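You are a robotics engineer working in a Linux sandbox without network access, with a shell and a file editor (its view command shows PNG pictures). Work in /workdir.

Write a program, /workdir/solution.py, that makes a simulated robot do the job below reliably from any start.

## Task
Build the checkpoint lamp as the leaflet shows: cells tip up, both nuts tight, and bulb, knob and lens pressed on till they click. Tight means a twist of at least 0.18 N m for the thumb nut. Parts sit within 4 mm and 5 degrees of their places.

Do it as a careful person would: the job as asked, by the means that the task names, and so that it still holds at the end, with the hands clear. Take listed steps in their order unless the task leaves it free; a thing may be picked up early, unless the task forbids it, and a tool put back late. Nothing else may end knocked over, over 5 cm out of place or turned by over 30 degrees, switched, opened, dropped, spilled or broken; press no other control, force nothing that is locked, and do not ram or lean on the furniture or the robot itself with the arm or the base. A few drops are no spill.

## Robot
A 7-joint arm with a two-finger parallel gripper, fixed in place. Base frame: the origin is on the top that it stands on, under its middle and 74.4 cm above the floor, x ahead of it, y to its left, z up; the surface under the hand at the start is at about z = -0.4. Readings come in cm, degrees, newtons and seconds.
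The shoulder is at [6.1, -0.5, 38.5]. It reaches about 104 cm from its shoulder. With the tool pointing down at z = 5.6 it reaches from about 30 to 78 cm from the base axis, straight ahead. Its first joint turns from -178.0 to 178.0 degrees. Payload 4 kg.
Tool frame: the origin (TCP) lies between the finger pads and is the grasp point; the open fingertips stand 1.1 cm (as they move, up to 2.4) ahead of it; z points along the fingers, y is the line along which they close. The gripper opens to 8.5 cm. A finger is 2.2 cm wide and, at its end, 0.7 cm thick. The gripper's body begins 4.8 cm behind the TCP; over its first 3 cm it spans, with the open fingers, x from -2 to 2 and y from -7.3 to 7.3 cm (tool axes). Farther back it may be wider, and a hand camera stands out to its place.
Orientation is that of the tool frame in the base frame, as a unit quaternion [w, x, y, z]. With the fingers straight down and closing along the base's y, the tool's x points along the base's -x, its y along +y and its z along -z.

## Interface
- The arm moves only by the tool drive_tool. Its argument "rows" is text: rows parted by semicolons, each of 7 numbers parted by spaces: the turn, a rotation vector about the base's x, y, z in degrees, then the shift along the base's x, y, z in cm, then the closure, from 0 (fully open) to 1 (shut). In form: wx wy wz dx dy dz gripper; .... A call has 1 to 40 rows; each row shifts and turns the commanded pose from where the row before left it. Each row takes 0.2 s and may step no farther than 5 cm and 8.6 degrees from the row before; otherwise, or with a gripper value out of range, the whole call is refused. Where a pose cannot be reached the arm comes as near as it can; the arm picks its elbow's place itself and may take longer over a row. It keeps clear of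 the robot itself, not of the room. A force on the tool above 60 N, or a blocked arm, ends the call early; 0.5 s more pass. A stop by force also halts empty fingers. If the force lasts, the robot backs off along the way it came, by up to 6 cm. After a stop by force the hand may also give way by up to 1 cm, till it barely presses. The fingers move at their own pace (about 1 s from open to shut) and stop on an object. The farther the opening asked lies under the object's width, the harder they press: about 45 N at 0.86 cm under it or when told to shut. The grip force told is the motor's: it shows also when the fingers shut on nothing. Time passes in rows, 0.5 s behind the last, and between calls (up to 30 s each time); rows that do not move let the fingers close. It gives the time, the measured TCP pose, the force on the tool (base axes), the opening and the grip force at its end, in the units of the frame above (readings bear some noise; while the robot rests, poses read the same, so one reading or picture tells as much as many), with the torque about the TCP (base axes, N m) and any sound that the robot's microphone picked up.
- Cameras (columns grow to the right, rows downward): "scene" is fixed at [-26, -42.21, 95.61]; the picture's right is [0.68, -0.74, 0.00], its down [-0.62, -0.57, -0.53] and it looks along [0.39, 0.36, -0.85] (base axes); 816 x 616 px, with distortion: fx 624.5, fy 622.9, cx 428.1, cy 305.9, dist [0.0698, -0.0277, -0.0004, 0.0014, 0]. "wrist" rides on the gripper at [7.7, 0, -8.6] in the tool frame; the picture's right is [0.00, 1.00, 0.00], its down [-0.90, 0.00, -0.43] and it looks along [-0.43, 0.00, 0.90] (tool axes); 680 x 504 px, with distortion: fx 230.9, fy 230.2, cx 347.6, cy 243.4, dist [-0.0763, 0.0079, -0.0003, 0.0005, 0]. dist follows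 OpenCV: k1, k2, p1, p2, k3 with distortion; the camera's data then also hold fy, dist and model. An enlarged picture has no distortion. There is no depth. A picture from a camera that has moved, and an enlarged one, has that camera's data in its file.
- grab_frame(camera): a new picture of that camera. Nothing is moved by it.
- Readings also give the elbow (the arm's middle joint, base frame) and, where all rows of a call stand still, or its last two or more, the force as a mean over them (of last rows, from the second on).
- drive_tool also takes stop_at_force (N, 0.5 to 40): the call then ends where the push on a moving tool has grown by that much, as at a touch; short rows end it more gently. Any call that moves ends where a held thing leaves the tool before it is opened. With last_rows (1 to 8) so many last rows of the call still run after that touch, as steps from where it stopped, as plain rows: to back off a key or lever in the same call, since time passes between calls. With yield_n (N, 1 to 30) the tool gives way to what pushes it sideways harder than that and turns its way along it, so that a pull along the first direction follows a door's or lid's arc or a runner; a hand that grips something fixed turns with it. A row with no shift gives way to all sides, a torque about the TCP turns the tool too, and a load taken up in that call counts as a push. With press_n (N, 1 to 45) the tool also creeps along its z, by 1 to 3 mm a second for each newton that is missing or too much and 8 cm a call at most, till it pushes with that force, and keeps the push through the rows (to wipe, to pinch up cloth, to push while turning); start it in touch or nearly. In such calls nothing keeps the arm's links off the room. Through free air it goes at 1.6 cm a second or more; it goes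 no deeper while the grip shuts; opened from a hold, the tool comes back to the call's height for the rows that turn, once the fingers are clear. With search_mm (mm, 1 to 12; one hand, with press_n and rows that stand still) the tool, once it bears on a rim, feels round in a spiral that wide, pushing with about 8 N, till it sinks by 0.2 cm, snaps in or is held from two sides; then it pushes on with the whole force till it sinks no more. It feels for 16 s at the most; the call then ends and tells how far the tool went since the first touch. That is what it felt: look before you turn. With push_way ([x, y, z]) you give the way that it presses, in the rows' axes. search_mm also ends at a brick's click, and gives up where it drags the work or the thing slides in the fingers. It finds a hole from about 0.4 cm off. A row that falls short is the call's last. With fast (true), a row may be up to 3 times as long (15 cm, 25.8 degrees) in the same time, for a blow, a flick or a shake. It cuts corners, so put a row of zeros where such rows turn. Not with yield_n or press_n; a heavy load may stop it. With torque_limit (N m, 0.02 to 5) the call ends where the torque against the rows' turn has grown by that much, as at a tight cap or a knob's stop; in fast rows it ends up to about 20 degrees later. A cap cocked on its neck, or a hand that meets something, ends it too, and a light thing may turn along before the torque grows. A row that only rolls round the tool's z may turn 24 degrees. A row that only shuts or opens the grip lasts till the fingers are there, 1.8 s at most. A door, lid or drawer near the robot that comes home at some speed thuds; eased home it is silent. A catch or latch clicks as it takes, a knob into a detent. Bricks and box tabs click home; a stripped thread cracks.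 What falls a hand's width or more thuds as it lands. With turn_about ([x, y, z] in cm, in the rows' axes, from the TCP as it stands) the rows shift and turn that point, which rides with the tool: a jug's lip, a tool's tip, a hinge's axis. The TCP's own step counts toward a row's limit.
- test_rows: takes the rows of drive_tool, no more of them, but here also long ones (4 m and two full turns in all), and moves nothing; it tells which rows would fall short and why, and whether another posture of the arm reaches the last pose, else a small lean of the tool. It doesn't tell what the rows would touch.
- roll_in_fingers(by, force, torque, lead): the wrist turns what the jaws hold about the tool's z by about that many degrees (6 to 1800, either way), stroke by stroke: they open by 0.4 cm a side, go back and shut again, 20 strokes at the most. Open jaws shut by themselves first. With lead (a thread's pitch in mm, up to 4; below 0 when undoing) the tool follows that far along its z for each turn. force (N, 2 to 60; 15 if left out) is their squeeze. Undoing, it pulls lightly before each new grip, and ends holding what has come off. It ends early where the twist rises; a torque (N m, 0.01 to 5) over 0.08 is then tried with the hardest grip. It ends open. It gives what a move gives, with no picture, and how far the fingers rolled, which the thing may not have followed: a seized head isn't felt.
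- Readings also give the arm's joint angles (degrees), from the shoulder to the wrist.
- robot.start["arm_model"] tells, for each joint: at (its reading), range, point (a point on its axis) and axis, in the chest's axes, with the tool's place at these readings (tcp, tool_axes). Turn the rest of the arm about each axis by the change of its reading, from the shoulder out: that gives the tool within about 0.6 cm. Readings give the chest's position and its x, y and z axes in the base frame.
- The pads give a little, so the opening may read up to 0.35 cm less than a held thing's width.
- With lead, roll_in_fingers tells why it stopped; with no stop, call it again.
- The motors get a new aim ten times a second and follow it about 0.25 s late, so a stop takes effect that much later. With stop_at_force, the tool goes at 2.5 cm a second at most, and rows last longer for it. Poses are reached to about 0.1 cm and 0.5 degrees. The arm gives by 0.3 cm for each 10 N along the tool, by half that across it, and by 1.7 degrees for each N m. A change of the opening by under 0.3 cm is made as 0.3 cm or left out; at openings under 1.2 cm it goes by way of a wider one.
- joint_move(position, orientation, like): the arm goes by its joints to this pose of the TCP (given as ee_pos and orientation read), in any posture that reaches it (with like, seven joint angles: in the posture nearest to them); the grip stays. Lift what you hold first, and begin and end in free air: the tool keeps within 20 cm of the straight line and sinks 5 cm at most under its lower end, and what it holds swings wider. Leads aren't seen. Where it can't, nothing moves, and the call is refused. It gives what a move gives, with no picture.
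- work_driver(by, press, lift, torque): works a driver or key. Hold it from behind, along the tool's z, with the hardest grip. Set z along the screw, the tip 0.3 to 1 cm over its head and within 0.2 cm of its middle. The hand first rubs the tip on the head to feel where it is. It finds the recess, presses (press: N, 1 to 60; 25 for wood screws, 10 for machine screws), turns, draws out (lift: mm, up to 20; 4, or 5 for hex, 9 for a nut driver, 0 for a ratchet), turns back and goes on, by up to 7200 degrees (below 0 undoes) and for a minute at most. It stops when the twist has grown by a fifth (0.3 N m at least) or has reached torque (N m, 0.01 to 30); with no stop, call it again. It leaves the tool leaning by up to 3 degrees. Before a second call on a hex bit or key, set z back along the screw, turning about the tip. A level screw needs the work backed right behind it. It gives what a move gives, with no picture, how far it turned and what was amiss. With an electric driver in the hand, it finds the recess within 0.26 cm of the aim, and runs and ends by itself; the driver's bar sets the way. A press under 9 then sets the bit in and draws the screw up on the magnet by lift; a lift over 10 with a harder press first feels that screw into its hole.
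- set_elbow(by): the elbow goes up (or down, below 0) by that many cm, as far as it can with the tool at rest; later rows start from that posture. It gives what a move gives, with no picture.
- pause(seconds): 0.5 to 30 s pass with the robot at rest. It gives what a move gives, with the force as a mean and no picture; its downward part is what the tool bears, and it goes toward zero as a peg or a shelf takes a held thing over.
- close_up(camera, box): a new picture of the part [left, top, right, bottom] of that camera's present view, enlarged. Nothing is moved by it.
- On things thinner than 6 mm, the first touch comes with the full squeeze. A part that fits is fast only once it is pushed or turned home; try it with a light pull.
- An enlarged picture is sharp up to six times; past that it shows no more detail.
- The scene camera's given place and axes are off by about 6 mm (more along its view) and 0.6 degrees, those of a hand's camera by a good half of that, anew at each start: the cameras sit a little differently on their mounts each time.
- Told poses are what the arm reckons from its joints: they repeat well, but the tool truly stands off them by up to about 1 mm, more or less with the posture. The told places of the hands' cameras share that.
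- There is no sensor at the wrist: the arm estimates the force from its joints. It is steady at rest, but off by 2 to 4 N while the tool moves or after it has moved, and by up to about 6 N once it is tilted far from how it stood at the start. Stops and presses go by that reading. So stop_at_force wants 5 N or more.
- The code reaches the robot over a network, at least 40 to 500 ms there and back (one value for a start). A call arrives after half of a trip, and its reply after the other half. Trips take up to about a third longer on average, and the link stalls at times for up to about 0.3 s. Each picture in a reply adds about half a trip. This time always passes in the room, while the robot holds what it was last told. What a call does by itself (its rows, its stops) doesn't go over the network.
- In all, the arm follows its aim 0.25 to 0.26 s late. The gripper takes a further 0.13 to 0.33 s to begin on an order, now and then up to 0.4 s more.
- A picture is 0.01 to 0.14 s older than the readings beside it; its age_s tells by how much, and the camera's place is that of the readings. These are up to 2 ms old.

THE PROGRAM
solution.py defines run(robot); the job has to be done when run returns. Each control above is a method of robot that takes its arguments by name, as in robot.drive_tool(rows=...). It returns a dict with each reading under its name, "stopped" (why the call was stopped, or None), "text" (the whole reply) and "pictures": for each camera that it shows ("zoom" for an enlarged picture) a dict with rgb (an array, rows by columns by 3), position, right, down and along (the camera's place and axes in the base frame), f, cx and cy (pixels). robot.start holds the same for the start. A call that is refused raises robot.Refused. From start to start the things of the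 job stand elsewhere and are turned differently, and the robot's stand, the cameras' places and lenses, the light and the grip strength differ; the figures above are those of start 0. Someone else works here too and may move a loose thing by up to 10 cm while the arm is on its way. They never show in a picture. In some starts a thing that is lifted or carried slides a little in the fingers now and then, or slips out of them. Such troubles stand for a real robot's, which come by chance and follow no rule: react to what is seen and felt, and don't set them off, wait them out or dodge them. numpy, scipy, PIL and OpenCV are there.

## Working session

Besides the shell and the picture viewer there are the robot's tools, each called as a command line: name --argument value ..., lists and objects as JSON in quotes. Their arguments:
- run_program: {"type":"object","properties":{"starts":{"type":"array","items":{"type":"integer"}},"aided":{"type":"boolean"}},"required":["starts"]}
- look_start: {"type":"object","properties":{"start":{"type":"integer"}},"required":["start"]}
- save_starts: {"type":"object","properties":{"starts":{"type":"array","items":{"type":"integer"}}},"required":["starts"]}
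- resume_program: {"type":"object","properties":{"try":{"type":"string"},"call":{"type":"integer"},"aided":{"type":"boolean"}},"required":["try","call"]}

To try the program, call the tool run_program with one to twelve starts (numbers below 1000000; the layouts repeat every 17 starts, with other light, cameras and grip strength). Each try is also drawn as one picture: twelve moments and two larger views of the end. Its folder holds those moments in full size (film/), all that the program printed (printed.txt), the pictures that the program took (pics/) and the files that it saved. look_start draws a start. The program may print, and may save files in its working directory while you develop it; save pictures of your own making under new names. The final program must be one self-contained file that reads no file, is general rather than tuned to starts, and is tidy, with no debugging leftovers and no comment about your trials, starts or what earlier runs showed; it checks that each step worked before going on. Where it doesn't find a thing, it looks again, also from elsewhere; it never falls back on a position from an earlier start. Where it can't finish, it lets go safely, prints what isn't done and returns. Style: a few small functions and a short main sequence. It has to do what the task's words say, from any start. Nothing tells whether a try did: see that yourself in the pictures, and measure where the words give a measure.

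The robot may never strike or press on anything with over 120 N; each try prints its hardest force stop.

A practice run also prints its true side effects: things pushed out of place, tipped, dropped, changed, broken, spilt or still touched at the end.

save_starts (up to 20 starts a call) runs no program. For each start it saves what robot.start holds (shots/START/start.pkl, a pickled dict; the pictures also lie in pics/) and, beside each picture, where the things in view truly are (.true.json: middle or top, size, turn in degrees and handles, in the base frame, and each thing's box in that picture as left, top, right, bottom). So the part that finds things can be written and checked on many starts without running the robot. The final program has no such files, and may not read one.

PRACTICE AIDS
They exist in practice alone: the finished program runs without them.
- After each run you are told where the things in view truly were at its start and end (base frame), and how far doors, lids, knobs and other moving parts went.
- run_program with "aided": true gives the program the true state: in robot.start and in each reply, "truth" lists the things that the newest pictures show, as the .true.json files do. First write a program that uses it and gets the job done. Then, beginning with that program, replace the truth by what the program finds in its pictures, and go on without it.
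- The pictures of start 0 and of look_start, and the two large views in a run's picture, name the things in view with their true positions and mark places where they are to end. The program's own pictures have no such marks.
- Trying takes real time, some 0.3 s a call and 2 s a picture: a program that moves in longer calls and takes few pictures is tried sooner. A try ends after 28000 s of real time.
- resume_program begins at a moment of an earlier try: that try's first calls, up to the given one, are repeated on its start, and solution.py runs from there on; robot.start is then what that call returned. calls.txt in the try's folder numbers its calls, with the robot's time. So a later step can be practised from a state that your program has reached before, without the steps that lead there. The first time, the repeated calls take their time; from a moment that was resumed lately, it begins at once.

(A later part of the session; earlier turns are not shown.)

```bash
cd /workdir && cat src/a.py
```

```text
"""Builds the checkpoint lamp: cells, cover, thumb nuts, reflector ring, bulb, knob and lens.

Parts are found by matching drawings of them to the wrist camera's pictures and measured by
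their edges. Lengths are in cm and angles in degrees; a pose is a 4 x 4 matrix in the base frame.
"""
from collections import namedtuple
from dataclasses import dataclass, replace
from itertools import product

import cv2
import numpy as np
from scipy import ndimage
from scipy.spatial.transform import Rotation


class Failed(Exception):
    """A step could not be done."""


# ---------------------------------------------------------------- poses

def shift(x=0, y=0, z=0):
    pose = np.eye(4)
    pose[:3, 3] = x, y, z
    return pose


def turn(x=0, y=0, z=0):
    pose = np.eye(4)
    pose[:3, :3] = cv2.Rodrigues(np.radians([x, y, z]))[0]
    return pose


def moved(pose, points):
    return points @ np.swapaxes(pose[..., :3, :3], -1, -2) + pose[..., None, :3, 3]


def difference(start, end):
    """The turn and the shift, in base axes, that lead from one pose to another."""
    rotation = Rotation.from_matrix(end[:3, :3] @ start[:3, :3].T)
    return np.r_[rotation.as_rotvec(degrees=True), end[:3, 3] - start[:3, 3]]


inverse, length = np.linalg.inv, np.linalg.norm


# ---------------------------------------------------------------- the kit

# Colours as they differ from the table's: log brightness, log red/green, log green/blue.
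YELLOW, OCHRE, ORANGE, RED = (.05, .12, .7), (-.7, .15, .45), (-.25, .5, .55), (-.3, .55, -.1)
WHITE, GREY, BLACK, HOLE = (.35, -.09, -.22), (.15, -.05, -.13), (-.7, -.05, -.15), (-1.3, -.1, -.25)
BLUE, LEMON = (-.45, -.08, -.3), (.35, 0, .2)

Piece = namedtuple('Piece', 'colour points')


def lathe(colour, *profile, at=(0, 0)):
    """A convex turned piece, from pairs of radius and height."""
    circle = np.exp(2j * np.pi * np.arange(48) / 48)
    rims = [np.c_[at[0] + r * circle.real, at[1] + r * circle.imag, [h] * 48] for r, h in profile]
    return Piece(colour, np.vstack(rims))


def slab(colour, x, y, *heights):
    return Piece(colour, np.array(list(product((-x, x), (-y, y), heights))))


@dataclass(eq=False)
class Kind:
    """A part at its nominal size, upright, with the origin in the middle of its foot."""
    name: str
    pieces: list
    grip_height: float
    grip_width: float
    grip_depth: float
    entry: float = 0
    drop: float = 0
    spins: tuple = tuple(range(0, 360, 10))


BASE_TOP, COVER_TOP, STUD_TOP, SOCKET_TOP = 4.9, 8.23, 10, 10.66
BORES = list(product((-2.8, 2.8), (-2.7, 2.7)))
STUDS = [(-8, 0), (8, 0)]
PIN = (5.5, -4.25)

BASE = Kind('base', [slab(BLACK, 12, 7.5, .3, .8), slab(OCHRE, 10.5, 6, 1.2, BASE_TOP),
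                     slab(YELLOW, 10.5, 6, BASE_TOP),
                     *[lathe(OCHRE, (1.72, BASE_TOP), at=at) for at in BORES],
                     *[lathe(GREY, (.32, COVER_TOP), (.32, 9.6), (.2, STUD_TOP), at=at) for at in STUDS]], 4.2, 6.3, .8, spins=(46, 134, 226, 314))
COVER = Kind('cover', [slab(OCHRE, 10.5, 6, 0, 3.33), slab(YELLOW, 10.5, 6, 3.33),
                       *[lathe(HOLE, (.43, 3.33), at=at) for at in STUDS],
                       lathe(BLACK, (3.91, 3.33), (3.91, 3.96)), lathe(OCHRE, (3.45, 3.96)),
                       lathe(GREY, (.26, 4.43), at=PIN), lathe(BLACK, (1.49, 3.33), (1.49, 5.76)),
                       lathe(HOLE, (.62, 5.76))], 4.7, 2.98, 1.05, entry=5.1)
CELL = Kind('cell', [lathe(BLUE, (1.67, 0), (1.67, 4.1)), lathe(GREY, (1.67, 4.1), (1.67, 5.6)),
                     lathe(WHITE, (1.6, 5.7))], 4.8, 3.3, 1.2, entry=3.1)
NUT = Kind('thumb nut', [lathe(BLACK, (.8, 0), (.8, .55)), lathe(BLACK, (1.33, .55), (1.33, 1.5), (1.23, 1.6)),
                         lathe(HOLE, (.33, 1.6))], 1.05, 2.66, .7, entry=1.77)
RING = Kind('reflector ring', [lathe(GREY, (2.8, .9), (1.9, 1.8)), lathe(WHITE, (1.9, 1.8)),
                               lathe(BLACK, (1.58, 1.8))], .55, 5.6, .4, entry=2.43, drop=.7)
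BULB = Kind('bulb', [lathe(GREY, (.57, 0), (.57, 1.2)), lathe(WHITE, (1.1, 1.2), (1.1, 2.25)),
                     *[lathe(LEMON, (1.12, h), (1.12, h + .55)) for h in (2.25, 3.2, 4.15)],
                     *[lathe(WHITE, (1.12, h), (1.12, h + .4)) for h in (2.8, 3.75)],
                     lathe(WHITE, (1.1, 4.7), (1.1, 5.12), (.82, 5.4))], 3.9, 2.2, .8, entry=1.2)
KNOB = Kind('knob', [lathe(RED, (.84, 0), (.8, 1.55), (.65, 1.7))], 1.1, 1.65, .6, entry=1.1)
LENS = Kind('lens', [lathe(ORANGE, (4.35, 0), (4.27, 7.44), (3.75, 8.08)), lathe(BLACK, (1.38, 8.08), (1.38, 10))],
            9.1, 2.8, .8, entry=.63)


@dataclass(eq=False)
class Part:
    kind: Kind
    pose: np.ndarray
    scale: float
    score: float = 0

    def pieces(self):
        return [Piece(colour, moved(self.pose, points * self.scale)) for colour, points in self.kind.pieces]

    def points(self):
        return np.vstack([piece.points for piece in self.pieces()])

    def middle(self):
        points = self.points()
        return (points.min(0) + points.max(0)) / 2

    def at(self, x, y, z):
        return self.pose @ shift(*np.multiply((x, y, z), self.scale))


def resting(kind, scale, level, tipped, yaw):
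    """The part resting at a level, tipped by 0, 90 or 180 degrees, with its middle over the origin."""
    part = Part(kind, turn(z=yaw) @ turn(y=tipped), scale)
    lowest = part.points()[:, 2].min() if tipped else 0
    return replace(part, pose=shift(*-part.middle()[:2], level - lowest) @ part.pose)


# ---------------------------------------------------------------- pictures

COLOUR_WEIGHTS = np.array([1, 3, 1.7], np.float32)
TO_COLOUR = np.array([[1 / 3, 1, 0], [1 / 3, -1, 1], [1 / 3, 0, -1]], np.float32) * COLOUR_WEIGHTS


class View:
    """An enlarged wrist picture. All views share one mount: the camera's pose against its told one."""

    def __init__(self, picture, mount):
        axes = np.array([picture['right'], picture['down'], picture['along']]).T
        self.told = shift(*picture['position']) @ turn(*Rotation.from_matrix(axes).as_rotvec(degrees=True))
        self.mount, self.f, self.centre = mount, picture['f'], (picture['cx'], picture['cy'])
        self.image = cv2.GaussianBlur(np.log(np.float32(picture['rgb']) + 12) @ TO_COLOUR, (0, 0), 1)
        self.clear = np.pad(np.ones(np.subtract(self.image.shape[:2], 4), np.uint8), 2)

    def camera(self):
        return self.told @ self.mount

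    def eye(self):
        return self.camera()[:3, 3]

    def project(self, points):
        local = moved(inverse(self.camera()), points)
        return local[:, :2] / np.maximum(local[:, 2:], 1) * self.f + self.centre

    def hide(self, points):
        fill(self.clear, self.project(points), 0)


def fill(canvas, pixels, value):
    hull = cv2.convexHull(np.float32(pixels))
    cv2.fillConvexPoly(canvas, np.int32(np.round(hull * 16)), float(value), shift=4)


def draw(parts, eye, project, shape):
    """For each pixel the number of the piece that is seen there, or -1. The parts stand on one axis."""
    clouds = [piece.points for part in parts for piece in part.pieces()]
    levels = [(points - eye) @ parts[0].pose[:3, 2] for points in clouds]
    canvas = np.full(shape, -1, np.int16)
    for k in np.argsort([k / 100 - max(level.min(), -level.max()) for k, level in enumerate(levels)]):
        fill(canvas, project(clouds[k]), k)
    return canvas


def sample(image, pixels):
    mode = cv2.INTER_CUBIC if image.ndim == 3 else cv2.INTER_NEAREST
    return cv2.remap(image, np.float32(pixels), None, mode)


def steepness(image):
    return length(cv2.morphologyEx(image, cv2.MORPH_GRADIENT, np.ones((3, 3))), axis=2)


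def with_edges(image):
    return np.dstack([image, .8 * cv2.blur(np.tanh(2 * steepness(image)), (3, 3))])


def likeness(image, pieces, drawing, window):
    """For each place of a drawing in an image, how well the two agree within the window; 1 at best."""
    def correlate(picture, kernel):
        return cv2.matchTemplate(picture, kernel, cv2.TM_CCORR)

    colours = with_edges(np.float32([piece.colour for piece in pieces] + [(0, 0, 0)])[drawing] * COLOUR_WEIGHTS)
    colours = (colours - colours[window].mean(0)) * window[..., None]
    window = np.float32(window)
    spread = correlate((image ** 2).sum(2), window)
    spread -= sum(correlate(channel, window) ** 2 for channel in cv2.split(image)) / window.sum()
    expected = (colours ** 2).sum() + 1e-6
    return correlate(image, colours) / np.sqrt(expected * (np.abs(spread) + expected / 10))


def surround(drawing):
    """The drawn pixels and a margin round them."""
    drawn = drawing >= 0
    return cv2.distanceTransform(np.uint8(~drawn), cv2.DIST_L2, 3) < .25 * np.sqrt(drawn.sum())


def resemblance(view, part, others=()):
    pieces = [piece for thing in (part, *others) for piece in thing.pieces()]
    pixels = view.project(part.points())
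    step = np.ptp(pixels, axis=0).max() / 40
    corner = (pixels.min(0) + pixels.max(0)) / 2 - 30 * step
    grid = corner + step * np.mgrid[:61, :61].T
    drawing = draw([part, *others], view.eye(), lambda points: (view.project(points) - corner) / step, (61, 61))
    window = surround(drawing) & (sample(view.clear, grid) > 0)
    return likeness(with_edges(sample(view.image, grid)), pieces, drawing, window).item() if window.any() else 0


class Chart:
    """A square grid over the table."""

    def __init__(self, centre, radius, step):
        self.corner, self.step = np.subtract(centre[:2], radius), step
        self.shape = (int(2 * radius / step) + 1,) * 2

    def project(self, points):
        return (points[..., :2] - self.corner) / self.step

    def places(self):
        return self.corner + self.step * np.indices(self.shape).T

    def mosaic(self, views, level):
        """The views laid onto one level, and how well each place is seen."""
        total, weights = np.zeros((*self.shape, 3), np.float32), np.full(self.shape, 1e-9, np.float32)
        points = np.c_[self.places().reshape(-1, 2), np.full(weights.size, level)]
        for view in views:
            weight = sight(view, points.reshape(*self.shape, 3))
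            total += weight[..., None] * sample(view.image, view.project(points).reshape(*self.shape, 2))
            weights += weight
        return total / weights[..., None], weights


def sight(view, points):
    """How well a view shows a grid of points: best from near, from above and away from its borders."""
    rays = view.eye() - points
    distance = length(rays, axis=2)
    border = cv2.distanceTransform(view.clear, cv2.DIST_L2, 3)
    border = sample(border, view.project(points.reshape(-1, 3)).reshape(*distance.shape, 2))
    return np.float32(np.minimum(border / 30, 1) ** 2 * (rays[..., 2] / distance) ** 4 * (50 / distance) ** 2)


# ---------------------------------------------------------------- measuring by edges

Edges = namedtuple('Edges', 'view points normals pixels weights')
X, Y, Z, ROLL, PITCH, YAW, SIZE = range(7)
MOUNT = list(range(7, 13))
LEEWAY = np.array([2, 2, 2, 20, 20, 20, .05, .4, .4, .4, .4, .4, .4])


def outline(view, points):
    """Evenly spaced points on the contour of a convex piece, and their outward normals in the picture."""
    pixels = view.project(points)
    hull = cv2.convexHull(np.float32(pixels), returnPoints=False)[:, 0]
    hull = np.r_[hull, hull[0]]
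    sides = np.diff(pixels[hull], axis=0)
    way = np.r_[0, np.cumsum(length(sides, axis=1) + 1e-9)]
    count = int(np.clip(way[-1] / 5, 12, 120))
    marks = (np.arange(count) + .5) * way[-1] / count
    side = np.searchsorted(way, marks) - 1
    normals = sides[side][:, ::-1] * (1, -1) / np.diff(way)[side, None]
    return np.array([np.interp(marks, way, column) for column in points[hull].T]).T, normals


def find_edges(view, part, others, reach):
    """The picture's edges that lie within reach of the part's visible contours."""
    contours = [outline(view, piece.points) for piece in part.pieces()]
    owner = np.concatenate([[k] * len(contour[0]) for k, contour in enumerate(contours)])
    points, normals = map(np.vstack, zip(*contours))
    per_cm = view.f / length(view.eye() - part.middle())
    span = max(2.5, reach * per_cm)
    offsets = np.arange(-span - 2, span + 2.1, .5)
    pixels = view.project(points)
    lines = pixels[:, None] + normals[:, None] * offsets[:, None]
    on_top = sample(draw([part, *others], view.eye(), view.project, view.clear.shape), (pixels - 1.5 * normals)[None])[0]
    visible = (on_top == owner) & sample(view.clear, lines).all(1)
    profiles = sample(view.image, lines)
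    contrast = length(profiles[:, 2:] - profiles[:, :-2], axis=2)
    peak = np.argmax((contrast * np.exp(-.7 * (offsets[1:-1] / span) ** 2))[:, 2:-2], axis=1) + 2
    before, top, after = (contrast[np.arange(len(peak)), peak + k] for k in (-2, 0, 2))
    offset = offsets[peak + 1] + np.clip((after - before) / np.maximum(4 * top - 2 * (before + after), 1e-6), -1, 1)
    found = pixels + normals * offset[:, None]
    own = moved(inverse(part.pose), points) / part.scale
    return Edges(view, own[visible], normals[visible] / span, found[visible], np.clip(top[visible] / .05, 0, 1) ** 2)


def misses(edges, part):
    """How far each edge lies from its contour, as a share of the reach."""
    return np.concatenate([((e.view.project(moved(part.pose, e.points * part.scale)) - e.pixels) * e.normals).sum(1)
                           for e in edges])


def fit(views, part, free, others=(), reaches=(.5, .3, .15, .1)):
    """The part adjusted in the free ways till it meets the edges; its score is the share that it meets."""
    mount, middle = views[0].mount.copy(), shift(*part.middle())

    def adjusted(values):
        change = np.zeros(len(LEEWAY))
        change[free] = values * LEEWAY[free]
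        views[0].mount[:] = mount @ shift(*change[7:10]) @ turn(*change[10:])
        pose = shift(*change[:3]) @ middle @ turn(*change[3:6]) @ inverse(middle) @ part.pose
        return Part(part.kind, pose, part.scale + change[SIZE])

    values, unit = np.zeros(len(free)), np.eye(len(free))
    for reach in reaches:
        edges = [find_edges(view, adjusted(values), others, reach) for view in views]
        strength = np.concatenate([e.weights for e in edges])
        miss = misses(edges, adjusted(values))
        slopes = np.array([misses(edges, adjusted(values + 1e-4 * step)) - miss for step in unit]) / 1e-4
        step = np.zeros(len(free))
        for spread in (1, .5, .25, .25, .25):
            weighted = slopes * strength / (spread ** 2 + (miss + step @ slopes) ** 2)
            step = -np.linalg.solve(weighted @ slopes.T + unit, weighted @ miss + values)
        values += step
    result = adjusted(values)
    met = strength * np.exp(-(misses(edges, result) / .5) ** 2)
    return replace(result, score=met.sum() / (len(met) + 3))


# ---------------------------------------------------------------- finding

def seeds(views, shapes, centre, radius):
    """Rough poses at which a mosaic of the views looks like one of these shapes seen from above."""
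    size = length(np.ptp(shapes[0].points()[:, :2], axis=0))
    chart = Chart(centre, radius + size, np.clip(size / 40, .2, .5))
    stencil = Chart((0, 0), round(.7 * size / chart.step) * chart.step, chart.step)
    heights = [piece.points[:, 2].mean() for piece in shapes[0].pieces()]
    drawing = draw(shapes[:1], (0, 0, 100), stencil.project, stencil.shape)
    image, seen = chart.mosaic(views, np.median(np.take(heights, drawing[drawing >= 0])))
    image, scores = with_edges(image), []
    for shape in shapes:
        drawing = draw([shape], (0, 0, 100), stencil.project, stencil.shape)
        scores.append(likeness(image, shape.pieces(), drawing, surround(drawing)))
    best, which = np.max(scores, axis=0), np.argmax(scores, axis=0)
    peaks = np.argwhere((best == ndimage.maximum_filter(best, stencil.shape[0] // 2)) & (best > .2))
    found = []
    for row, column in sorted(peaks, key=lambda peak: -best[tuple(peak)])[:25]:
        shape = shapes[which[row, column]]
        place = chart.corner - stencil.corner + chart.step * np.array([column, row])
        found.append(replace(shape, pose=shift(*place) @ shape.pose, score=best[row, column]))
    return found


def measure(views, part, others=()):
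    """The part fitted to the views that show it best, scored by its edges and its colours."""
    quality = np.array([sight(view, part.middle()[None, None]).item() for view in views])
    best = [views[k] for k in np.argsort(-quality)[:3] if quality[k] >= .1 * quality.max()]
    part = fit(best, part, [X, Y, YAW], others)
    return replace(part, score=part.score * np.mean([resemblance(view, part, others) for view in best]))


def end_for_end(part):
    return replace(part, pose=shift(*part.middle()) @ turn(z=180) @ shift(*-part.middle()) @ part.pose)


def best_of(parts):
    return max(parts, key=lambda part: part.score, default=None)
```

```bash
cd /workdir && sed -n 1,420p src/b.py
```

```text
# ---------------------------------------------------------------- the arm

SHOULDER = np.array([6, 0, 38.5])
UPPER_ARM, FOREARM, HAND = 42.1, 31.4, 31
NEAREST, FARTHEST = 24.6, 71.5
FULL_OPENING, FINGER_ROOM = 8.53, .8
DOWN = turn(x=180)
CAMERA = shift(7.65, 0, -8.65) @ turn(y=-25.5) @ turn(z=90)
STAND = [((-13, 12.5), (-13, 22), (0, 10.3)), ((-12, 0), (10, 22), (0, 100))]


def fingertip(opening):
    return np.sqrt(32.5 - (opening / 2 - .6) ** 2) - 3.3


def hand_boxes(opening):
    """Boxes round the fingers, the gripper's body, the camera and the wrist, in the tool frame."""
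    pad, tip = opening / 2, fingertip(opening)
    half = [((-1.1, 1.1), (pad, pad + .75), (tip - 1.8, tip)), ((-1.4, 1.4), (pad, pad + 1.6), (tip - 4, tip - 1.6)),
            ((-2, 2), (pad, pad + 3.4), (-6, tip - 4)), ((-2, 2), (0, 6.3 + opening / 8), (-9, -4.8)),
            ((-3.8, 3.8), (0, 4.3), (-12, -7.3)), ((4, 10), (0, 1.5), (-12, -7.8)),
            ((-6, 8), (0, 5), (-18, -12)), ((-4.5, 4.5), (0, 5.5), (-37, -18))]
    return [(x, (side * y[0], side * y[1]), z) for x, y, z in half for side in (1, -1)]


def corners(box):
    return np.array(list(product(*box)))


def hand_points(opening):
    return np.vstack([corners([np.linspace(*span, 3) for span in box]) for box in hand_boxes(opening)])


def wrist(poses):
    return poses[..., :3, 3] - HAND * poses[..., :3, 2] - SHOULDER


def posture(poses):
    """The joint angles for each pose, with the elbow up and the forearm little twisted."""
    x, y, z = wrist(poses).T
    reach = np.clip(length([x, y, z], axis=0), NEAREST - 5, FARTHEST)
    heading = np.arctan2(y, x)
    bend = np.arccos((reach ** 2 - UPPER_ARM ** 2 - FOREARM ** 2) / (2 * UPPER_ARM * FOREARM))
    lean = np.arctan2(np.hypot(x, y), z) - np.arcsin(FOREARM * np.sin(bend) / reach)
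    forearm = Rotation.from_euler('ZY', np.c_[heading, lean + bend])
    hand = np.moveaxis(forearm.inv().as_matrix() @ poses[:, :3, :3], 0, -1)
    twist = np.arctan(hand[1, 2] / (hand[0, 2] + 1e-9))
    flex = np.arctan2(hand[0, 2] * np.cos(twist) + hand[1, 2] * np.sin(twist), hand[2, 2])
    roll = np.arctan2(hand[0, 1] - hand[1, 0], -hand[0, 0] - hand[1, 1]) - twist
    return np.degrees([heading, lean, 0 * x, bend, -twist, flex, -roll]).T


def strain(poses):
    """How awkward each pose is for the arm; 100 or more if it, or the way up from it, is out of reach."""
    reach = length(wrist(poses)[:, None] + np.outer((0, 3, 6, 9, 12, 16), (0, 0, 1)), axis=2)
    joints = np.abs(posture(poses))
    barred = (reach.min(1) < NEAREST) | (reach.max(1) > FARTHEST) | (joints[:, 5] > 110) | (joints[:, 6] > 160)
    return 100 * barred + (joints[:, 6] / 130) ** 4 + (joints[:, 4] / 120) ** 2 + 8 * (1 + poses[:, 2, 2])


def within_reach(pose):
    """The pose, shifted level as little as the arm needs."""
    x, y, z = wrist(pose)
    limits = np.sqrt(np.maximum(np.square((NEAREST, FARTHEST)) - z ** 2, 100))
    factor = np.clip(np.hypot(x, y), *limits) / np.hypot(x, y) - 1
    return shift(factor * x, factor * y) @ pose


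def bearing(point):
    x, y = point[:2] - SHOULDER[:2]
    return np.degrees(np.arctan2(y, x)), np.hypot(x, y)


def from_polar(heading, radius, height, lean_x=0, lean_y=0, roll=0):
    place = shift(*SHOULDER[:2]) @ turn(z=heading) @ shift(radius, 0, height)
    return place @ turn(lean_x, lean_y) @ turn(z=roll) @ DOWN


def to_polar(pose):
    heading, radius = bearing(pose[:3, 3])
    own = turn(z=-heading) @ pose @ DOWN
    roll = np.degrees(np.arctan2(own[1, 0] - own[0, 1], own[0, 0] + own[1, 1]))
    return np.r_[heading, radius, pose[2, 3], difference(turn(z=roll), own)[:2], roll]


def sweep(start, end):
    """Poses from start to end, straight where far from the robot and round it where near."""
    first, last = to_polar(start), to_polar(end)
    change = np.abs(last - first)
    count = int(max((change[0] + length(change[3:5]) + change[5]) / 7,
                    length(difference(start, end)[3:]) / 2.5)) + 1
    poses = []
    for share in np.arange(1, count) / count:
        polar = first + share * (last - first)
        chord = bearing((start + share * (end - start))[:3, 3])[1]
        polar[1] = max(chord, (1 - share) * min(first[1], 32) + share * min(last[1], 32))
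        poses.append(within_reach(from_polar(*polar)))
    return poses + [end]


def at_height(pose, height):
    return shift(z=height - pose[2, 3]) @ pose


class Arm:
    """The robot with its latest readings and the part that it holds, in the tool frame."""

    def __init__(self, robot):
        self.robot, self.closure, self.held = robot, 0, None
        self.read(robot.start)

    def read(self, reply):
        rotation = Rotation.from_quat(np.roll(reply['orientation'], -1))
        self.pose = shift(*reply['ee_pos']) @ turn(*rotation.as_rotvec(degrees=True))
        self.reply, self.opening = reply, reply['gripper_width']
        if self.held and self.opening < .5 * self.held.kind.grip_width:
            self.held = None
            raise Failed('it slipped out of the fingers')
        return reply.get('stopped')

    def drive(self, steps, **options):
        """Runs rows of turn and shift; tells why they were stopped, if they were."""
        rows = [' '.join(f'{value:.4f}' for value in (*step, self.closure)) for step in steps]
        for first in range(0, len(rows), 40):
            stopped = self.read(self.robot.drive_tool(rows=';'.join(rows[first:first + 40]), **options))
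            if stopped:
                return stopped

    def go(self, *poses, pace=3, **options):
        steps = []
        for start, end in zip((self.pose, *poses), poses):
            step = difference(start, end)
            count = int(max(length(step[:3]) / 8.5, length(step[3:]) / pace)) + 1
            steps += [step / count] * count
        return self.drive(steps, **options)

    def open_to(self, opening):
        self.closure = np.clip(1 - opening / FULL_OPENING, 0, 1)
        self.drive(np.zeros((1, 6)))

    def let_go(self):
        self.held = None
        self.open_to(self.opening + FINGER_ROOM)

    def press(self, force, **options):
        """Pushes down; tells whether something clicked."""
        self.drive(np.zeros((10, 6)), press_n=force, push_way=[0, 0, -1], **options)
        return self.clicked()

    def clicked(self):
        return any(sound in self.reply['text'].partition('heard:')[2] for sound in ('snap', 'click'))

    def load(self):
        return replace(self.held, pose=self.pose @ self.held.pose)

    def points(self):
        return np.vstack([hand_points(self.opening)] + ([self.held.points()] if self.held else []))


# ---------------------------------------------------------------- the bench

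CLUTTER_HEIGHT, LOOK_HEIGHT, KIT_RADIUS = 10.5, 30, 60


def disc(radius):
    return cv2.getStructuringElement(cv2.MORPH_ELLIPSE, (2 * round(radius) + 1,) * 2)


class Table(Chart):
    """The table's level, where it has been seen, and where it is bare."""

    def __init__(self):
        super().__init__((20, 0), 100, .25)
        self.level, self.least_warmth = -.5, None
        self.seen, self.bare = np.full(self.shape, .02), np.zeros(self.shape, bool)

    def hidden(self, view, parts):
        """Where the parts hide the table from a view."""
        mask = np.zeros(self.shape, np.uint8)
        for piece in (piece for part in parts for piece in part.pieces()):
            rays = piece.points - view.eye()
            fill(mask, self.project(view.eye() + rays * (self.level - view.eye()[2]) / rays[:, 2:]), 1)
        return cv2.dilate(mask, disc(3)) > 0

    def update(self, view, lamp):
        image, seen = self.mosaic([view], self.level)
        warmth = cv2.GaussianBlur((image / COLOUR_WEIGHTS)[..., 1:].sum(2), (0, 0), 2)
        plain = steepness(cv2.GaussianBlur(image, (0, 0), .7)) < .3
        if self.least_warmth is None:
            self.least_warmth = np.percentile(warmth[plain & (seen > .05)], (2, 70)) @ (.7, .3)
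        newer = (cv2.erode(seen, disc(3)) > .4 * self.seen) & ~self.hidden(view, lamp)
        self.bare[newer] = (plain & (warmth > self.least_warmth))[newer]
        self.seen[newer] = np.maximum(seen, self.seen)[newer]

    def depth(self, mask):
        return cv2.distanceTransform(np.uint8(mask), cv2.DIST_L2, 3) * self.step

    def top(self):
        """The table top without the walls, the leaflet and whatever else is not enclosed by it."""
        labels, _ = ndimage.label(self.depth(self.bare) > 1.2)
        sizes = np.bincount(labels.ravel()) * self.step ** 2
        roomy = (labels > 0) & (sizes[labels] > 150)
        return self.depth(ndimage.binary_fill_holes(self.depth(~roomy) < 5)) > 3.6

    def lookup(self, layer, points):
        columns, rows = np.clip(np.round(self.project(points)), 0, self.shape[0] - 1).astype(int).T
        return layer[rows, columns].T


class Relief:
    """How high things surely and possibly stand over the table, leaving out the part that is handled."""

    def __init__(self, table, lamp):
        self.table = table
        solid = np.full(table.shape, table.level, np.float32)
        clouds = [piece.points for part in lamp for piece in part.pieces()] + [corners(box) for box in STAND]
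        for points in sorted(clouds, key=lambda points: points[:, 2].max()):
            fill(solid, table.project(points), points[:, 2].max())
        for part in lamp[:1]:
            footprint = np.zeros(table.shape, np.uint8)
            fill(footprint, table.project(part.points()), 1)
            table.bare |= cv2.dilate(footprint, disc(3)) > 0
        clutter, beyond = table.depth(~table.bare), table.depth(~table.top() & (solid <= table.level + .1))
        self.sure = np.maximum(solid, table.level + np.minimum(4 * clutter - 1, 2) + np.minimum(1.5 * beyond, 30))
        self.likely = np.maximum(self.sure, table.level + CLUTTER_HEIGHT * (clutter > .3))
        possible = np.maximum(self.likely, table.level + np.minimum(8 * beyond, 60))
        self.layers = [(cv2.dilate(heights, disc(margin / table.step)), weight) for heights, margin, weight in (
            (self.sure, 0, 10), (self.sure, .5, 2), (self.sure, 1.5, .4), (possible, .25, 2), (possible, 2, .4))]

    def overlap(self, heights, poses, points):
        placed = moved(poses, points)
        return (self.table.lookup(heights, placed) - placed[..., 2]).max(-1)

    def cost(self, poses, points):
        """How unfit each tool pose is, for the arm's reach and for the room round these points."""
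        return strain(poses) + sum(weight * np.log1p(np.maximum(self.overlap(heights, poses, points), 0))
                                   for heights, weight in self.layers)

    def safe_height(self, poses, points):
        poses = np.array(poses)
        needed = poses[:, 2, 3] + self.overlap(cv2.dilate(self.likely, disc(8)), poses, points)
        return min(needed.max() + 2, 45)


class Bench:
    """All that is known: the arm, the camera's mount, the table, the wide views and the lamp so far."""

    def __init__(self, robot):
        self.arm, self.mount, self.table = Arm(robot), np.eye(4), Table()
        self.views, self.lamp, self.scale = [], [], .97

    def relief(self):
        return Relief(self.table, self.lamp)

    def deck(self):
        """The part that the next one is put on."""
        return [part for part in self.lamp if part.kind in (BASE, COVER)][-1]

    def picture(self, box):
        reply = self.arm.robot.close_up(camera='wrist', box=[int(value) for value in box])
        view = View(reply['pictures']['zoom'], self.mount)
        for finger in hand_boxes(self.arm.opening)[:10]:
            view.hide(moved(self.arm.pose, corners(finger)))
        view.clear = cv2.erode(view.clear, disc(view.f / 100))
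        return view

    def close_view(self, part, margin=1.5):
        lens = self.arm.robot.start['pictures']['wrist']
        local = moved(inverse(self.arm.pose @ CAMERA), part.points())
        rays = local[:, :2] / np.maximum(local[:, 2:], 3)
        pixels = rays / (1 - lens['dist'][0] * (rays ** 2).sum(1))[:, None] * lens['f'] + (lens['cx'], lens['cy'])
        size = np.array(lens['rgb'].shape[1::-1])
        share = np.clip(((np.ptp(pixels, axis=0) + 2 * margin * lens['f'] / local[:, 2].mean()) / size).max(), .2, 1)
        corner = np.clip((pixels.min(0) + pixels.max(0) - share * size) / 2, 0, (1 - share) * size)
        view = self.picture([*corner, *corner + share * size])
        if self.arm.held and self.arm.held.kind is not part.kind:
            view.hide(self.arm.load().points())
        return view

    def wide_views(self):
        views = [self.picture(box) for box in ((0, 0, 420, 311), (260, 0, 680, 311))]
        for view in views:
            if self.arm.held:
                view.hide(self.arm.load().points())
            self.table.update(view, self.lamp)
        self.views = [view for view in self.views if length(view.eye() - views[0].eye()) > 12] + views
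        return views

    def travel(self, goal):
        """Up, across over everything, and down to the goal; the last way down feels for obstacles."""
        arm = self.arm
        safe = self.relief().safe_height([arm.pose, *sweep(arm.pose, goal)], arm.points())
        start, end = (at_height(pose, max(safe, pose[2, 3])) for pose in (arm.pose, goal))
        start, end = within_reach(start), within_reach(end)
        stopped = arm.go(start, start, *sweep(start, end))
        if not stopped and safe > goal[2, 3]:
            stopped = arm.go(goal, pace=1, stop_at_force=10)
        miss = difference(arm.pose, goal)
        if stopped or length(miss[:3]) > 3 or length(miss[3:]) > .7:
            raise Failed(f'the arm did not get there ({stopped or "out of reach"})')

    def look_over(self, point):
        heading, radius = bearing(point)
        lean = np.clip((radius - 30) / 2, 0, 20)
        self.travel(within_reach(from_polar(heading, np.clip(radius - 8, 22, 68), LOOK_HEIGHT, 0, -lean)))
        return self.wide_views()

    def look_at(self, part, tool, distance=22):
        """A close view of the part, with the tool turned as it will be for the work."""
        pose = viewpoint(part, tool, distance, self.arm.held)
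        self.travel(within_reach(at_height(pose, max(pose[2, 3], self.relief().safe_height([pose], self.arm.points())))))
        return self.close_view(part)


def viewpoint(part, tool, distance, held=None):
    """The tool's pose from which the camera sees the part most steeply past the fingers and their load."""
    limit = 25 if not held else -6 if held.kind in (COVER, LENS) else 5
    slant = np.clip(np.degrees(np.arcsin(tool[2, 0])) + 8, -8, limit)
    place = part.middle() - tool[:3, :3] @ (CAMERA[:3, 3] + distance * turn(y=-slant)[:3, 2])
    return shift(*place - tool[:3, 3]) @ tool


# ---------------------------------------------------------------- looking for parts

GOOD_SCORE = .25


def find(views, kind, scale, level, centre, radius, allowed, tips=(0,)):
    """The best match for a part that rests at this level in one of these ways, or None."""
    found = []
    for tipped in tips:
        oblong = tipped == 90 or kind in (BASE, COVER)
        yaws = range(0, 180, 10 if kind in (BASE, COVER) else 15) if oblong else [0]
        shapes = [resting(kind, scale, level, tipped, yaw + half) for yaw in yaws for half in (0, 180)[:1 + (tipped == 90)]]
        for seed in [seed for seed in seeds(views, shapes, centre, radius) if allowed(seed)][:6]:
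            found += [measure(views, way) for way in (seed, end_for_end(seed))[:1 + oblong]]
    return best_of(found)


def find_loose(bench, views, kind, centre, radius):
    top = bench.table.depth(~bench.table.top())

    def allowed(part):
        spot = part.middle()
        on_lamp = any((np.abs(moved(inverse(base.pose), spot)[0, :2]) < (11, 6.5)).all() for base in bench.lamp[:1])
        return (length((spot - centre)[:2]) < radius and not on_lamp
                and bench.table.lookup(top, part.points()).min() < 2)

    tips = (0,) if kind is COVER else (90,) if kind is BULB else (0,)
    return find(views, kind, bench.scale, bench.table.level, centre, radius, allowed, tips)


def unseen_spot(bench, centre, visited):
    """The nearest place of the table that no kept view shows well, or None."""
    grid = np.dstack([Chart(centre, KIT_RADIUS, 4).places(), np.zeros((KIT_RADIUS // 2 + 1,) * 2)])
    seen = np.max([sight(view, grid) for view in bench.views], axis=0)
    inside = bench.table.lookup(bench.table.depth(bench.table.top()), grid) > 9
    spots = [spot for spot in grid[inside & (seen < .35)] if length((spot - centre)[:2]) < KIT_RADIUS - 10
             and abs(bearing(spot)[0]) < 115 and all(length((spot - old)[:2]) > 10 for old in visited)]
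    return min(spots, key=lambda spot: length(spot - bench.arm.pose[:3, 3]), default=None)


def locate(bench, kind):
    """Looks from above at the likeliest places for a loose part, then at places not seen yet."""
    centre, visited = bench.lamp[0].middle(), []
    for _ in range(14):
        guess = find_loose(bench, bench.views, kind, centre, KIT_RADIUS)
        fresh = guess and guess.score > .6 * GOOD_SCORE and all(length(guess.middle() - old) > 3 for old in visited)
        spot = guess.middle() if fresh else unseen_spot(bench, centre, visited)
        if spot is None:
            break
        visited.append(spot)
        for view in bench.views if fresh else ():
            view.hide(guess.points())
        views = bench.look_over(spot)
        part = find_loose(bench, views, kind, spot, 4)
        if not (part and part.score > GOOD_SCORE):
            continue
        for view in views:
            bench.table.bare |= bench.table.hidden(view, [part])
        for view in bench.views:
            view.hide(part.points())
        return part
    raise Failed('it is nowhere to be seen')


def survey(bench):
    """Rises over everything, looks round and finds the base."""
    arm = bench.arm
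    heading = bearing(arm.pose[:3, 3])[0]
    arm.go(at_height(arm.pose, 45))
    arm.go(shift(*from_polar(heading, 34, 45)[:3, 3] - arm.pose[:3, 3]) @ arm.pose)
    poses = [from_polar(np.copysign(25, heading) * side, 28, 45) for side in (1, 0, -1)]
    unwind(arm, poses[0])
    for pose in poses:
        arm.go(*sweep(arm.pose, pose))
        bench.wide_views()
    shapes = [resting(BASE, bench.scale, bench.table.level, 0, yaw) for yaw in range(0, 180, 10)]
    found = []
    for seed in seeds(bench.views, shapes, (35, 0), 55)[:4]:
        view = max(bench.views, key=lambda view: sight(view, seed.middle()[None, None]).item())
        found.append(fit([view], seed, [X, Y, Z, YAW], reaches=(1, .6, .4, .2, .1)))
    if not found:
        raise Failed('the base is nowhere to be seen')
    bench.lamp = [best_of(found)]


def unwind(arm, pose):
    """Goes to a pose in the arm's plain posture."""
    orientation = np.roll(Rotation.from_matrix(pose[:3, :3]).as_quat(), 1)
    arm.read(arm.robot.joint_move(position=pose[:3, 3].tolist(), orientation=orientation.tolist(),
                                  like=posture(pose[None])[0].tolist()))


def calibrate(bench):
    """Views the base from all sides; that gives the camera's mount, the kit's size and the table's level."""
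    base = bench.lamp[0]
    views = bench.look_over(base.middle())
```

```bash
cd /workdir && sed -n 420,720p src/b.py; cat src/hooks.py
```

```text
    views = bench.look_over(base.middle())
    for view in views:
        bench.table.bare |= bench.table.hidden(view, [base])
    relief, rolls = bench.relief(), np.arange(-150, 151, 10)
    for wish, tilt, distance in ((-90, 0, 20), (-90, 30, 26), (-90, -30, 24), (0, 0, 21), (90, -30, 24),
                                 (90, 30, 26), (90, 0, 20), (140, 0, 30)):
        tools = [from_polar(bearing(base.middle())[0], 0, 0, roll=roll) @ turn(y=tilt) for roll in rolls]
        poses = np.array([within_reach(viewpoint(base, tool, distance)) for tool in tools])
        costs = relief.cost(poses, hand_points(FULL_OPENING)) + np.abs(rolls - wish) / 20
        if costs.min() < 20:
            views.append(bench.look_at(base, poses[costs.argmin()], distance))
    base = fit(views, base, [X, Y, Z, YAW, SIZE, *MOUNT], reaches=(1, .6, .4, .25, .15, .1, .1))
    if base.score < .5:
        raise Failed('the base could not be measured')
    bench.lamp, bench.scale, bench.table.level = [base], base.scale, base.pose[2, 3]


def sight_lamp(bench, tool):
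    """Measures where the lamp stands now; looks for it from above if it has been moved."""
    for _ in range(3):
        deck = bench.deck()
        others = [part for part in bench.lamp if part is not deck]
        found = measure([bench.look_at(deck, tool, 26)], deck, others)
        settled = found.score > GOOD_SCORE
        if not settled:
            found = find(bench.look_over(deck.middle()), deck.kind, bench.scale, deck.pose[2, 3], deck.middle(), 15,
                         lambda part: True)
            if not found or found.score < .5 * GOOD_SCORE:
                continue
            found = found if found.pose[:3, 0] @ deck.pose[:3, 0] > 0 else end_for_end(found)
        bench.lamp = [replace(part, pose=found.pose @ inverse(deck.pose) @ part.pose) for part in bench.lamp]
        if settled:
            return
    raise Failed('the lamp could not be measured')


# ---------------------------------------------------------------- picking and placing

def grips(part):
    """Tool poses that pinch the part on its axis; one array for each angle between tool and part."""
    centre, half = part.at(0, 0, part.kind.grip_height), part.kind.grip_width * part.scale / 2
    room = centre[2, 3] - min(part.points()[:, 2].min(), part.pose[2, 3]) - .17
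    for tilt in range(-180, 180, 5):
        poses = []
        for spin in part.kind.spins:
            pose = centre @ turn(z=spin) @ DOWN @ turn(y=tilt)
            lean, cant, steep = pose[2, 0], abs(pose[2, 1]), -pose[2, 2]
            if steep > .45 and cant < .2:
                spare = room - abs(lean) * (1.1 - .55 * abs(lean)) - cant * (half + 1.1)
                depth = min(part.kind.grip_depth * part.scale, spare / steep)
                poses.append(pose @ shift(.55 * lean, 0, depth - fingertip(2 * half)))
        if poses:
            yield np.array(poses)


def open_hand(part):
    return hand_points(part.kind.grip_width * part.scale + FINGER_ROOM)


Plan = namedtuple('Plan', 'cost pick put')


def plans(relief, part, goals, extra=0):
    """For each way to hold the part: the best tool poses to pick it and to put it at one of the goals."""
    for picks in grips(part):
        costs = relief.cost(picks, open_hand(part))
        for k in np.argsort(costs)[:None if len(goals) < 10 else 1]:
            puts = goals @ inverse(part.pose) @ picks[k]
            more = relief.cost(puts, open_hand(part)) + extra
            yield Plan(costs[k] + more.min(), picks[k], puts[more.argmin()])


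def cheapest(options):
    return min(options, key=lambda plan: plan.cost)


def seats(bench, kind, spot):
    """The poses in which a part may be let go at a spot of the lamp."""
    seat = shift(z=kind.drop) @ bench.deck().at(*spot)
    if kind is COVER:
        ways = [seat, seat @ turn(z=180)]
        return np.array([min(ways, key=lambda way: bearing((way @ shift(y=PIN[1]))[:3, 3])[1])])
    return np.array([seat @ turn(z=spin) for spin in kind.spins])


def detour(bench, relief, part):
    """A plan that sets the part down in the open, turned so that it can be gripped as needed."""
    spots = np.array([from_polar(heading, radius, 0)[:3, 3] for heading in range(-100, 101, 5) for radius in range(30, 60, 3)])
    room = bench.table.lookup(bench.table.depth(relief.likely < bench.table.level + .5), spots)
    merit = np.minimum(room, 9) - length(spots - part.middle(), axis=1) / 15
    centred = shift(*-part.middle()[:2]) @ part.pose
    goals = np.array([shift(*spot) @ turn(z=yaw) @ centred for spot in spots[np.argsort(-merit)[:4]] for yaw in range(0, 360, 10)])
    lying = abs(part.pose[2, 2]) < .5
    regrip = shift(z=part.kind.grip_height) @ turn(z=180) @ DOWN @ turn(y=-45) @ shift(z=-2)
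    return cheapest(plans(relief, part, goals, relief.cost(goals @ regrip, open_hand(part)) if lying else 0))


def pick(bench, part, tool):
    """Measures the part once more, grips it and checks the grip."""
    arm, width = bench.arm, part.kind.grip_width * part.scale
    found = measure([bench.look_at(part, tool, 30 if part.kind is COVER else 22)], part)
    if found.score < GOOD_SCORE:
        raise Failed('it is no longer where it was seen')
    round_ = abs(part.pose[2, 2]) > .5 and part.kind is not COVER
    found = replace(found, pose=shift(*found.middle() - part.middle()) @ part.pose) if round_ else found
    tool = found.pose @ inverse(part.pose) @ tool
    arm.open_to(width + FINGER_ROOM)
    above = found.points()[:, 2].max() - moved(tool, open_hand(part))[:, 2].min()
    bench.travel(shift(z=above + 1) @ tool)
    descend(arm, tool, (above + .3, .3, 0))
    if arm.pose[2, 3] - tool[2, 3] > .35:
        raise Failed('the fingers met something beside it')
    arm.open_to(0)
    if abs(arm.opening - width) > .3:
        raise Failed('the fingers did not close on it')
    own = inverse(arm.pose) @ found.pose
    sideways = (own @ shift(z=part.kind.grip_height * part.scale))[1, 3]
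    arm.held = replace(found, pose=shift(y=-sideways) @ own)
    return arm.pose


def descend(arm, goal, heights, force=8):
    """Goes down over the goal by stages, aiming anew at each, till the last or till a touch."""
    for height in heights:
        if arm.go(shift(z=height) @ goal, pace=.2, stop_at_force=force):
            return


def set_down(bench, tool):
    bench.travel(shift(z=1.5) @ tool)
    descend(bench.arm, tool, (-.15,), force=6)
    bench.arm.let_go()


def fetch(bench, kind, spot):
    """Takes a part so that it can be put on its spot; tells the plan for that."""
    for _ in range(3):
        bench.arm.open_to(FULL_OPENING)
        part = locate(bench, kind)
        relief = bench.relief()
        plan = cheapest(plans(relief, part, seats(bench, kind, spot)))
        if kind is NUT:
            plan = cheapest(p for p in plans(relief, part, seats(bench, kind, spot)) if p.pick[2, 2] < -.999)
        roundabout = detour(bench, relief, part)
        if plan.cost < roundabout.cost + 12:
            return plan._replace(pick=pick(bench, part, plan.pick))
        pick(bench, part, roundabout.pick)
        set_down(bench, roundabout.put)
        bench.look_over(roundabout.put[:3, 3])
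    raise Failed('it could not be gripped as needed')


def in_hand(bench):
    """The held part as the camera sees it, in the tool frame."""
    arm = bench.arm
    view = bench.close_view(arm.load(), 1)
    view.told = inverse(arm.pose) @ view.told
    return fit([view], arm.held, [X, Z, PITCH] + [YAW] * (arm.held.kind is COVER), reaches=(.3, .2, .1, .05))


def insert(bench, spot, tool):
    """Brings the held part onto its spot of the lamp, till it touches; tells where it is to end."""
    arm, kind = bench.arm, bench.arm.held.kind
    in_hand(bench)
    sight_lamp(bench, tool)
    in_hand(bench)
    goals = seats(bench, kind, spot)
    if kind is NUT:
        goals = shift(*stud_offset(bench, spot, tool)) @ goals
    goal = min(goals @ inverse(arm.held.pose), key=lambda pose: length(difference(pose, tool)[:3]))
    entry = kind.entry * bench.scale - kind.drop
    bench.travel(shift(z=entry + 2) @ goal)
    descend(arm, goal, (entry + 1.2, entry + .7, entry + .3, 0 if kind.drop else -.6), force=6)
    return goal


def stud_offset(bench, spot, tool):
    """How far the stud stands off the middle of its hole in the cover."""
    stud = Part(STUD, bench.deck().at(*spot), bench.scale)
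    found = fit([bench.look_at(stud, tool, 18)], stud, [X, Y], reaches=(.25, .15, .1, .05))
    return (found.pose - stud.pose)[:3, 3]


def seat_loosely(bench, goal):
    arm, entry = bench.arm, bench.arm.held.kind.entry
    if arm.pose[2, 3] - goal[2, 3] > .5:
        arm.press(10, search_mm=3)
        arm.go(at_height(arm.pose, goal[2, 3]), pace=.2, stop_at_force=6)
    if arm.pose[2, 3] - goal[2, 3] > .4 * entry:
        raise Failed('it does not go in')


def click_home(bench, goal):
    arm = bench.arm
    if arm.clicked():
        return
    if arm.pose[2, 3] - goal[2, 3] > .75 * arm.held.kind.entry and arm.press(10, search_mm=3):
        return
    if not any(arm.press(force) for force in (20, 32, 45)):
        raise Failed('it does not click')


def screw_tight(bench, goal):
    arm = bench.arm
    arm.held = None
    for _ in range(8):
        stopped = arm.read(arm.robot.roll_in_fingers(by=1800, force=15, torque=.3, lead=2.5))
        arm.closure = 1 - arm.opening / FULL_OPENING
        if stopped:
            break
        arm.go(shift(*(goal - arm.pose)[:2, 3], max(0, (goal - arm.pose)[2, 3])) @ arm.pose)
    if 'torque asked' not in (stopped or ''):
        raise Failed(f'it does not come tight ({stopped})')


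def inspect(bench, part):
    """Looks whether a part sits on its seat, and takes it into the lamp."""
    view = bench.look_at(part, bench.arm.pose, 26 if part.kind is COVER else 22)
    found = fit([view], part, [X, Y, YAW], bench.lamp)
    bench.lamp.append(found if part.kind is COVER else part)


def install(bench, kind, spot, fasten):
    arm = bench.arm
    for _ in range(5):
        plan = None
        try:
            plan = fetch(bench, kind, spot)
            goal = insert(bench, spot, plan.put)
            part = replace(arm.held, pose=shift(z=-kind.drop) @ goal @ arm.held.pose)
            fasten(bench, goal)
            arm.let_go()
            return inspect(bench, part)
        except Failed as failure:
            print(f'{kind.name}: {failure}')
            if arm.held and plan:
                set_down(bench, plan.pick)
            else:
                arm.let_go()
            bench.look_over(arm.pose[:3, 3])
    raise Failed(f'the {kind.name} could not be fitted')


def pull_into_reach(bench):
    """Slides the base a little if the hand could not stand upright over its studs."""
    arm, base = bench.arm, bench.lamp[0]
    studs = np.array([(*stud, 0) for stud in STUDS]) * base.scale
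    moves = np.array([move for move in product(np.arange(-4, 4.1, .5), np.arange(-4, 4.1, .5), range(-20, 21, 4))
                      if length(move[:2]) < 4.1])
    goals = np.array([shift(x, y) @ base.pose @ turn(z=yaw) for x, y, yaw in moves])
    lack = np.maximum(NEAREST + .8 - length((moved(goals, studs) - SHOULDER)[..., :2], axis=2).min(1), 0)
    if lack[length(moves, axis=1).argmin()] < .6:
        return
    relief = Relief(bench.table, [])
    rim = corners([np.linspace(-12.7, 12.7, 26), np.linspace(-8.2, 8.2, 17), [.5]]) * base.scale
    crowding = (bench.table.lookup(relief.sure, moved(goals, rim)) > bench.table.level + .5).sum(1)
    goal = goals[np.argmin(20 * lack + crowding + length(moves / (1, 1, 6), axis=1))]
    plan = cheapest(p for p in plans(relief, base, goal[None]) if p.pick[2, 2] < -.9)
    sight_lamp(bench, plan.pick)
    tool = bench.lamp[0].pose @ inverse(base.pose) @ plan.pick
    arm.open_to(BASE.grip_width * base.scale + FINGER_ROOM)
    bench.travel(shift(z=3) @ tool)
    descend(arm, tool, (2, 0))
    arm.open_to(0)
    arm.go(plan.put, pace=.3)
    arm.open_to(BASE.grip_width * base.scale + FINGER_ROOM)
    bench.lamp = [replace(base, pose=goal)]
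    sight_lamp(bench, plan.put)


STUD = Kind('stud', [lathe(GREY, (.32, 0), (.32, 1.37), (.2, 1.77))], 0, 0, 0)
STEPS = [*[(CELL, (*bore, 1.8), seat_loosely) for bore in BORES],
         (COVER, (0, 0, BASE_TOP), seat_loosely),
         *[(NUT, (*stud, 3.33), screw_tight) for stud in STUDS],
         (RING, (0, 0, 3.33), seat_loosely),
         (BULB, (0, 0, 4.56), click_home),
         (KNOB, (*PIN, 3.33), click_home),
         (LENS, (0, 0, 3.33), click_home)]


def run(robot):
    bench = Bench(robot)
    try:
        survey(bench)
        calibrate(bench)
        pull_into_reach(bench)
        for step in STEPS:
            install(bench, *step)
    except Failed as failure:
        print(f'Not finished: {failure}')


# ======== development hooks
import time as _t, pickle as _pk, traceback as _tb, os as _os
np.set_printoptions(precision=2, suppress=True, linewidth=200)
_LOG = open('log.txt', 'w'); _S = dict(n=0, t0=_t.time(), k=0, depth=0, clock=0)
def log(*a): print(f"[{_S['n']} {_S['clock']:.0f}s]", *a, file=_LOG, flush=True)
def _d(x):
    if isinstance(x, Part): return f"<{x.kind.name} {x.pose[:3,3]} z{x.pose[:3,2].round(3).tolist()} yaw{np.degrees(np.arctan2(x.pose[1,0],x.pose[0,0])):.1f} s{x.scale:.3f} sc{x.score:.2f}>"
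    if isinstance(x, Plan): return f"<plan {x.cost:.1f} {to_polar(x.pick).round().tolist()} {to_polar(x.put).round().tolist()}>"
    if isinstance(x, Kind): return x.name
    if isinstance(x, np.ndarray) and x.shape == (4, 4): return f"{x[:3,3]}{to_polar(x)[3:].round(1).tolist()}"
    if isinstance(x, (np.ndarray, tuple, float, int, str, bool)): return str(x)[:90]
    return ''
def _wrap(name):
    f = globals()[name]
    def g(*a, **k):
        try: r = f(*a, **k)
        except Failed as e: log(name, 'FAILED', e); raise
        log(name, *[_d(x) for x in a if isinstance(x, Kind)], '->', _d(r)); return r
    globals()[name] = g
for _n in 'find locate cheapest pick fetch in_hand stud_offset insert unseen_spot calibrate survey pull_into_reach install inspect sight_lamp'.split():
    if _n in globals(): _wrap(_n)
_vi = View.__init__
def _vinit(self, picture, mount): _vi(self, picture, mount); self.rgb = picture['rgb']; self.n = _S['n']
View.__init__ = _vinit
_fit = fit
def fit(views, part, free, *a, **k):
    r = _fit(views, part, free, *a, **k)
    if views[-1].f > 420 or len(free) > 3 or (len(views) == 1 and part.kind in (BASE, COVER) and views[0].n == _S['n']):
        log('  fit', _d(r), 'd', difference(part.pose, r.pose), ('mount %s' % difference(np.eye(4), views[0].mount)) if len(free) > 8 else '')
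        v = views[-1]; im = np.ascontiguousarray(np.uint8(v.rgb)[..., ::-1]); im[v.clear == 0] //= 2
        for p in r.pieces(): cv2.polylines(im, [np.int32(cv2.convexHull(np.float32(v.project(p.points))) * 16)], True, (0, 255, 0), 1, cv2.LINE_AA, 4)
        cv2.imwrite(f"fit{v.n:04d}_{part.kind.name.split()[-1]}.jpg", im)
    return r
class _Robot:
    def __init__(s, r): s.r = r; s.start = r.start; s.Refused = r.Refused
    def __getattr__(s, name):
        def call(**k):
            _S['n'] += 1; r = getattr(s.r, name)(**k); _S['clock'] = r.get('clock', _S['clock'])
            if 'ee_pos' in r and name != 'close_up':
                std = ('clock', 'ee_pos', 'orientation', 'contact_f', 'ft_t', 'gripper_', 'joint', 'elbow', 'chest', 'mean force', 'truth')
                log('   .', name[:5], k['rows'].count(';') + 1 if 'rows' in k else '', *[f'{a[:6]}={b}' for a, b in k.items() if a in ('stop_at_force', 'press_n', 'search_mm', 'by', 'torque')], r['ee_pos'], 'F', r['contact_force'], 'Tz', r['ft_torque'][2], 'w', r['gripper_width'], 'q', [round(q) for q in r['joint angles']], ' / '.join(l[:170] for l in r['text'].split('\n') if not l.startswith(std)).replace('the force on the tool changed by as much as was asked; the commanded pose now lies on the row\'s line, as far along as the tool got', 'TOUCH'))
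            return r
        return call
_bi = Bench.__init__
def _binit(self, robot): _bi(self, robot); _S['bench'] = self
Bench.__init__ = _binit
def _map(tag):
    b = _S['bench']; r = b.relief(); im = np.uint8(np.clip(np.dstack([r.layers[3][0] * 6, r.sure * 12, ~b.table.bare * 160]), 0, 255))
    cv2.imwrite(f'map{_S["n"]:04d}_{tag}.png', im.transpose(1, 0, 2)[::-1, ::-1][100:560])
_inst = install
def install(bench, kind, *a):
    _map(kind.name.split()[-1]); log('==== install', kind.name, 'real', round(_t.time() - _S['t0']), 'cpu', round(_t.process_time()))
    _pk.dump(dict(mount=bench.mount, scale=bench.scale, level=bench.table.level, warm=bench.table.least_warmth, bare=np.packbits(bench.table.bare), lamp=[(p.kind.name, p.pose) for p in bench.lamp]), open(f"state{_S['n']:04d}.pkl", 'wb'))
    return _inst(bench, kind, *a)
_run = run
def run(robot):
    try: _run(_Robot(robot))
    except Exception: log(_tb.format_exc()); print(_tb.format_exc()[-300:])
    log('end real', round(_t.time() - _S['t0']), 'cpu', round(_t.process_time()))
```

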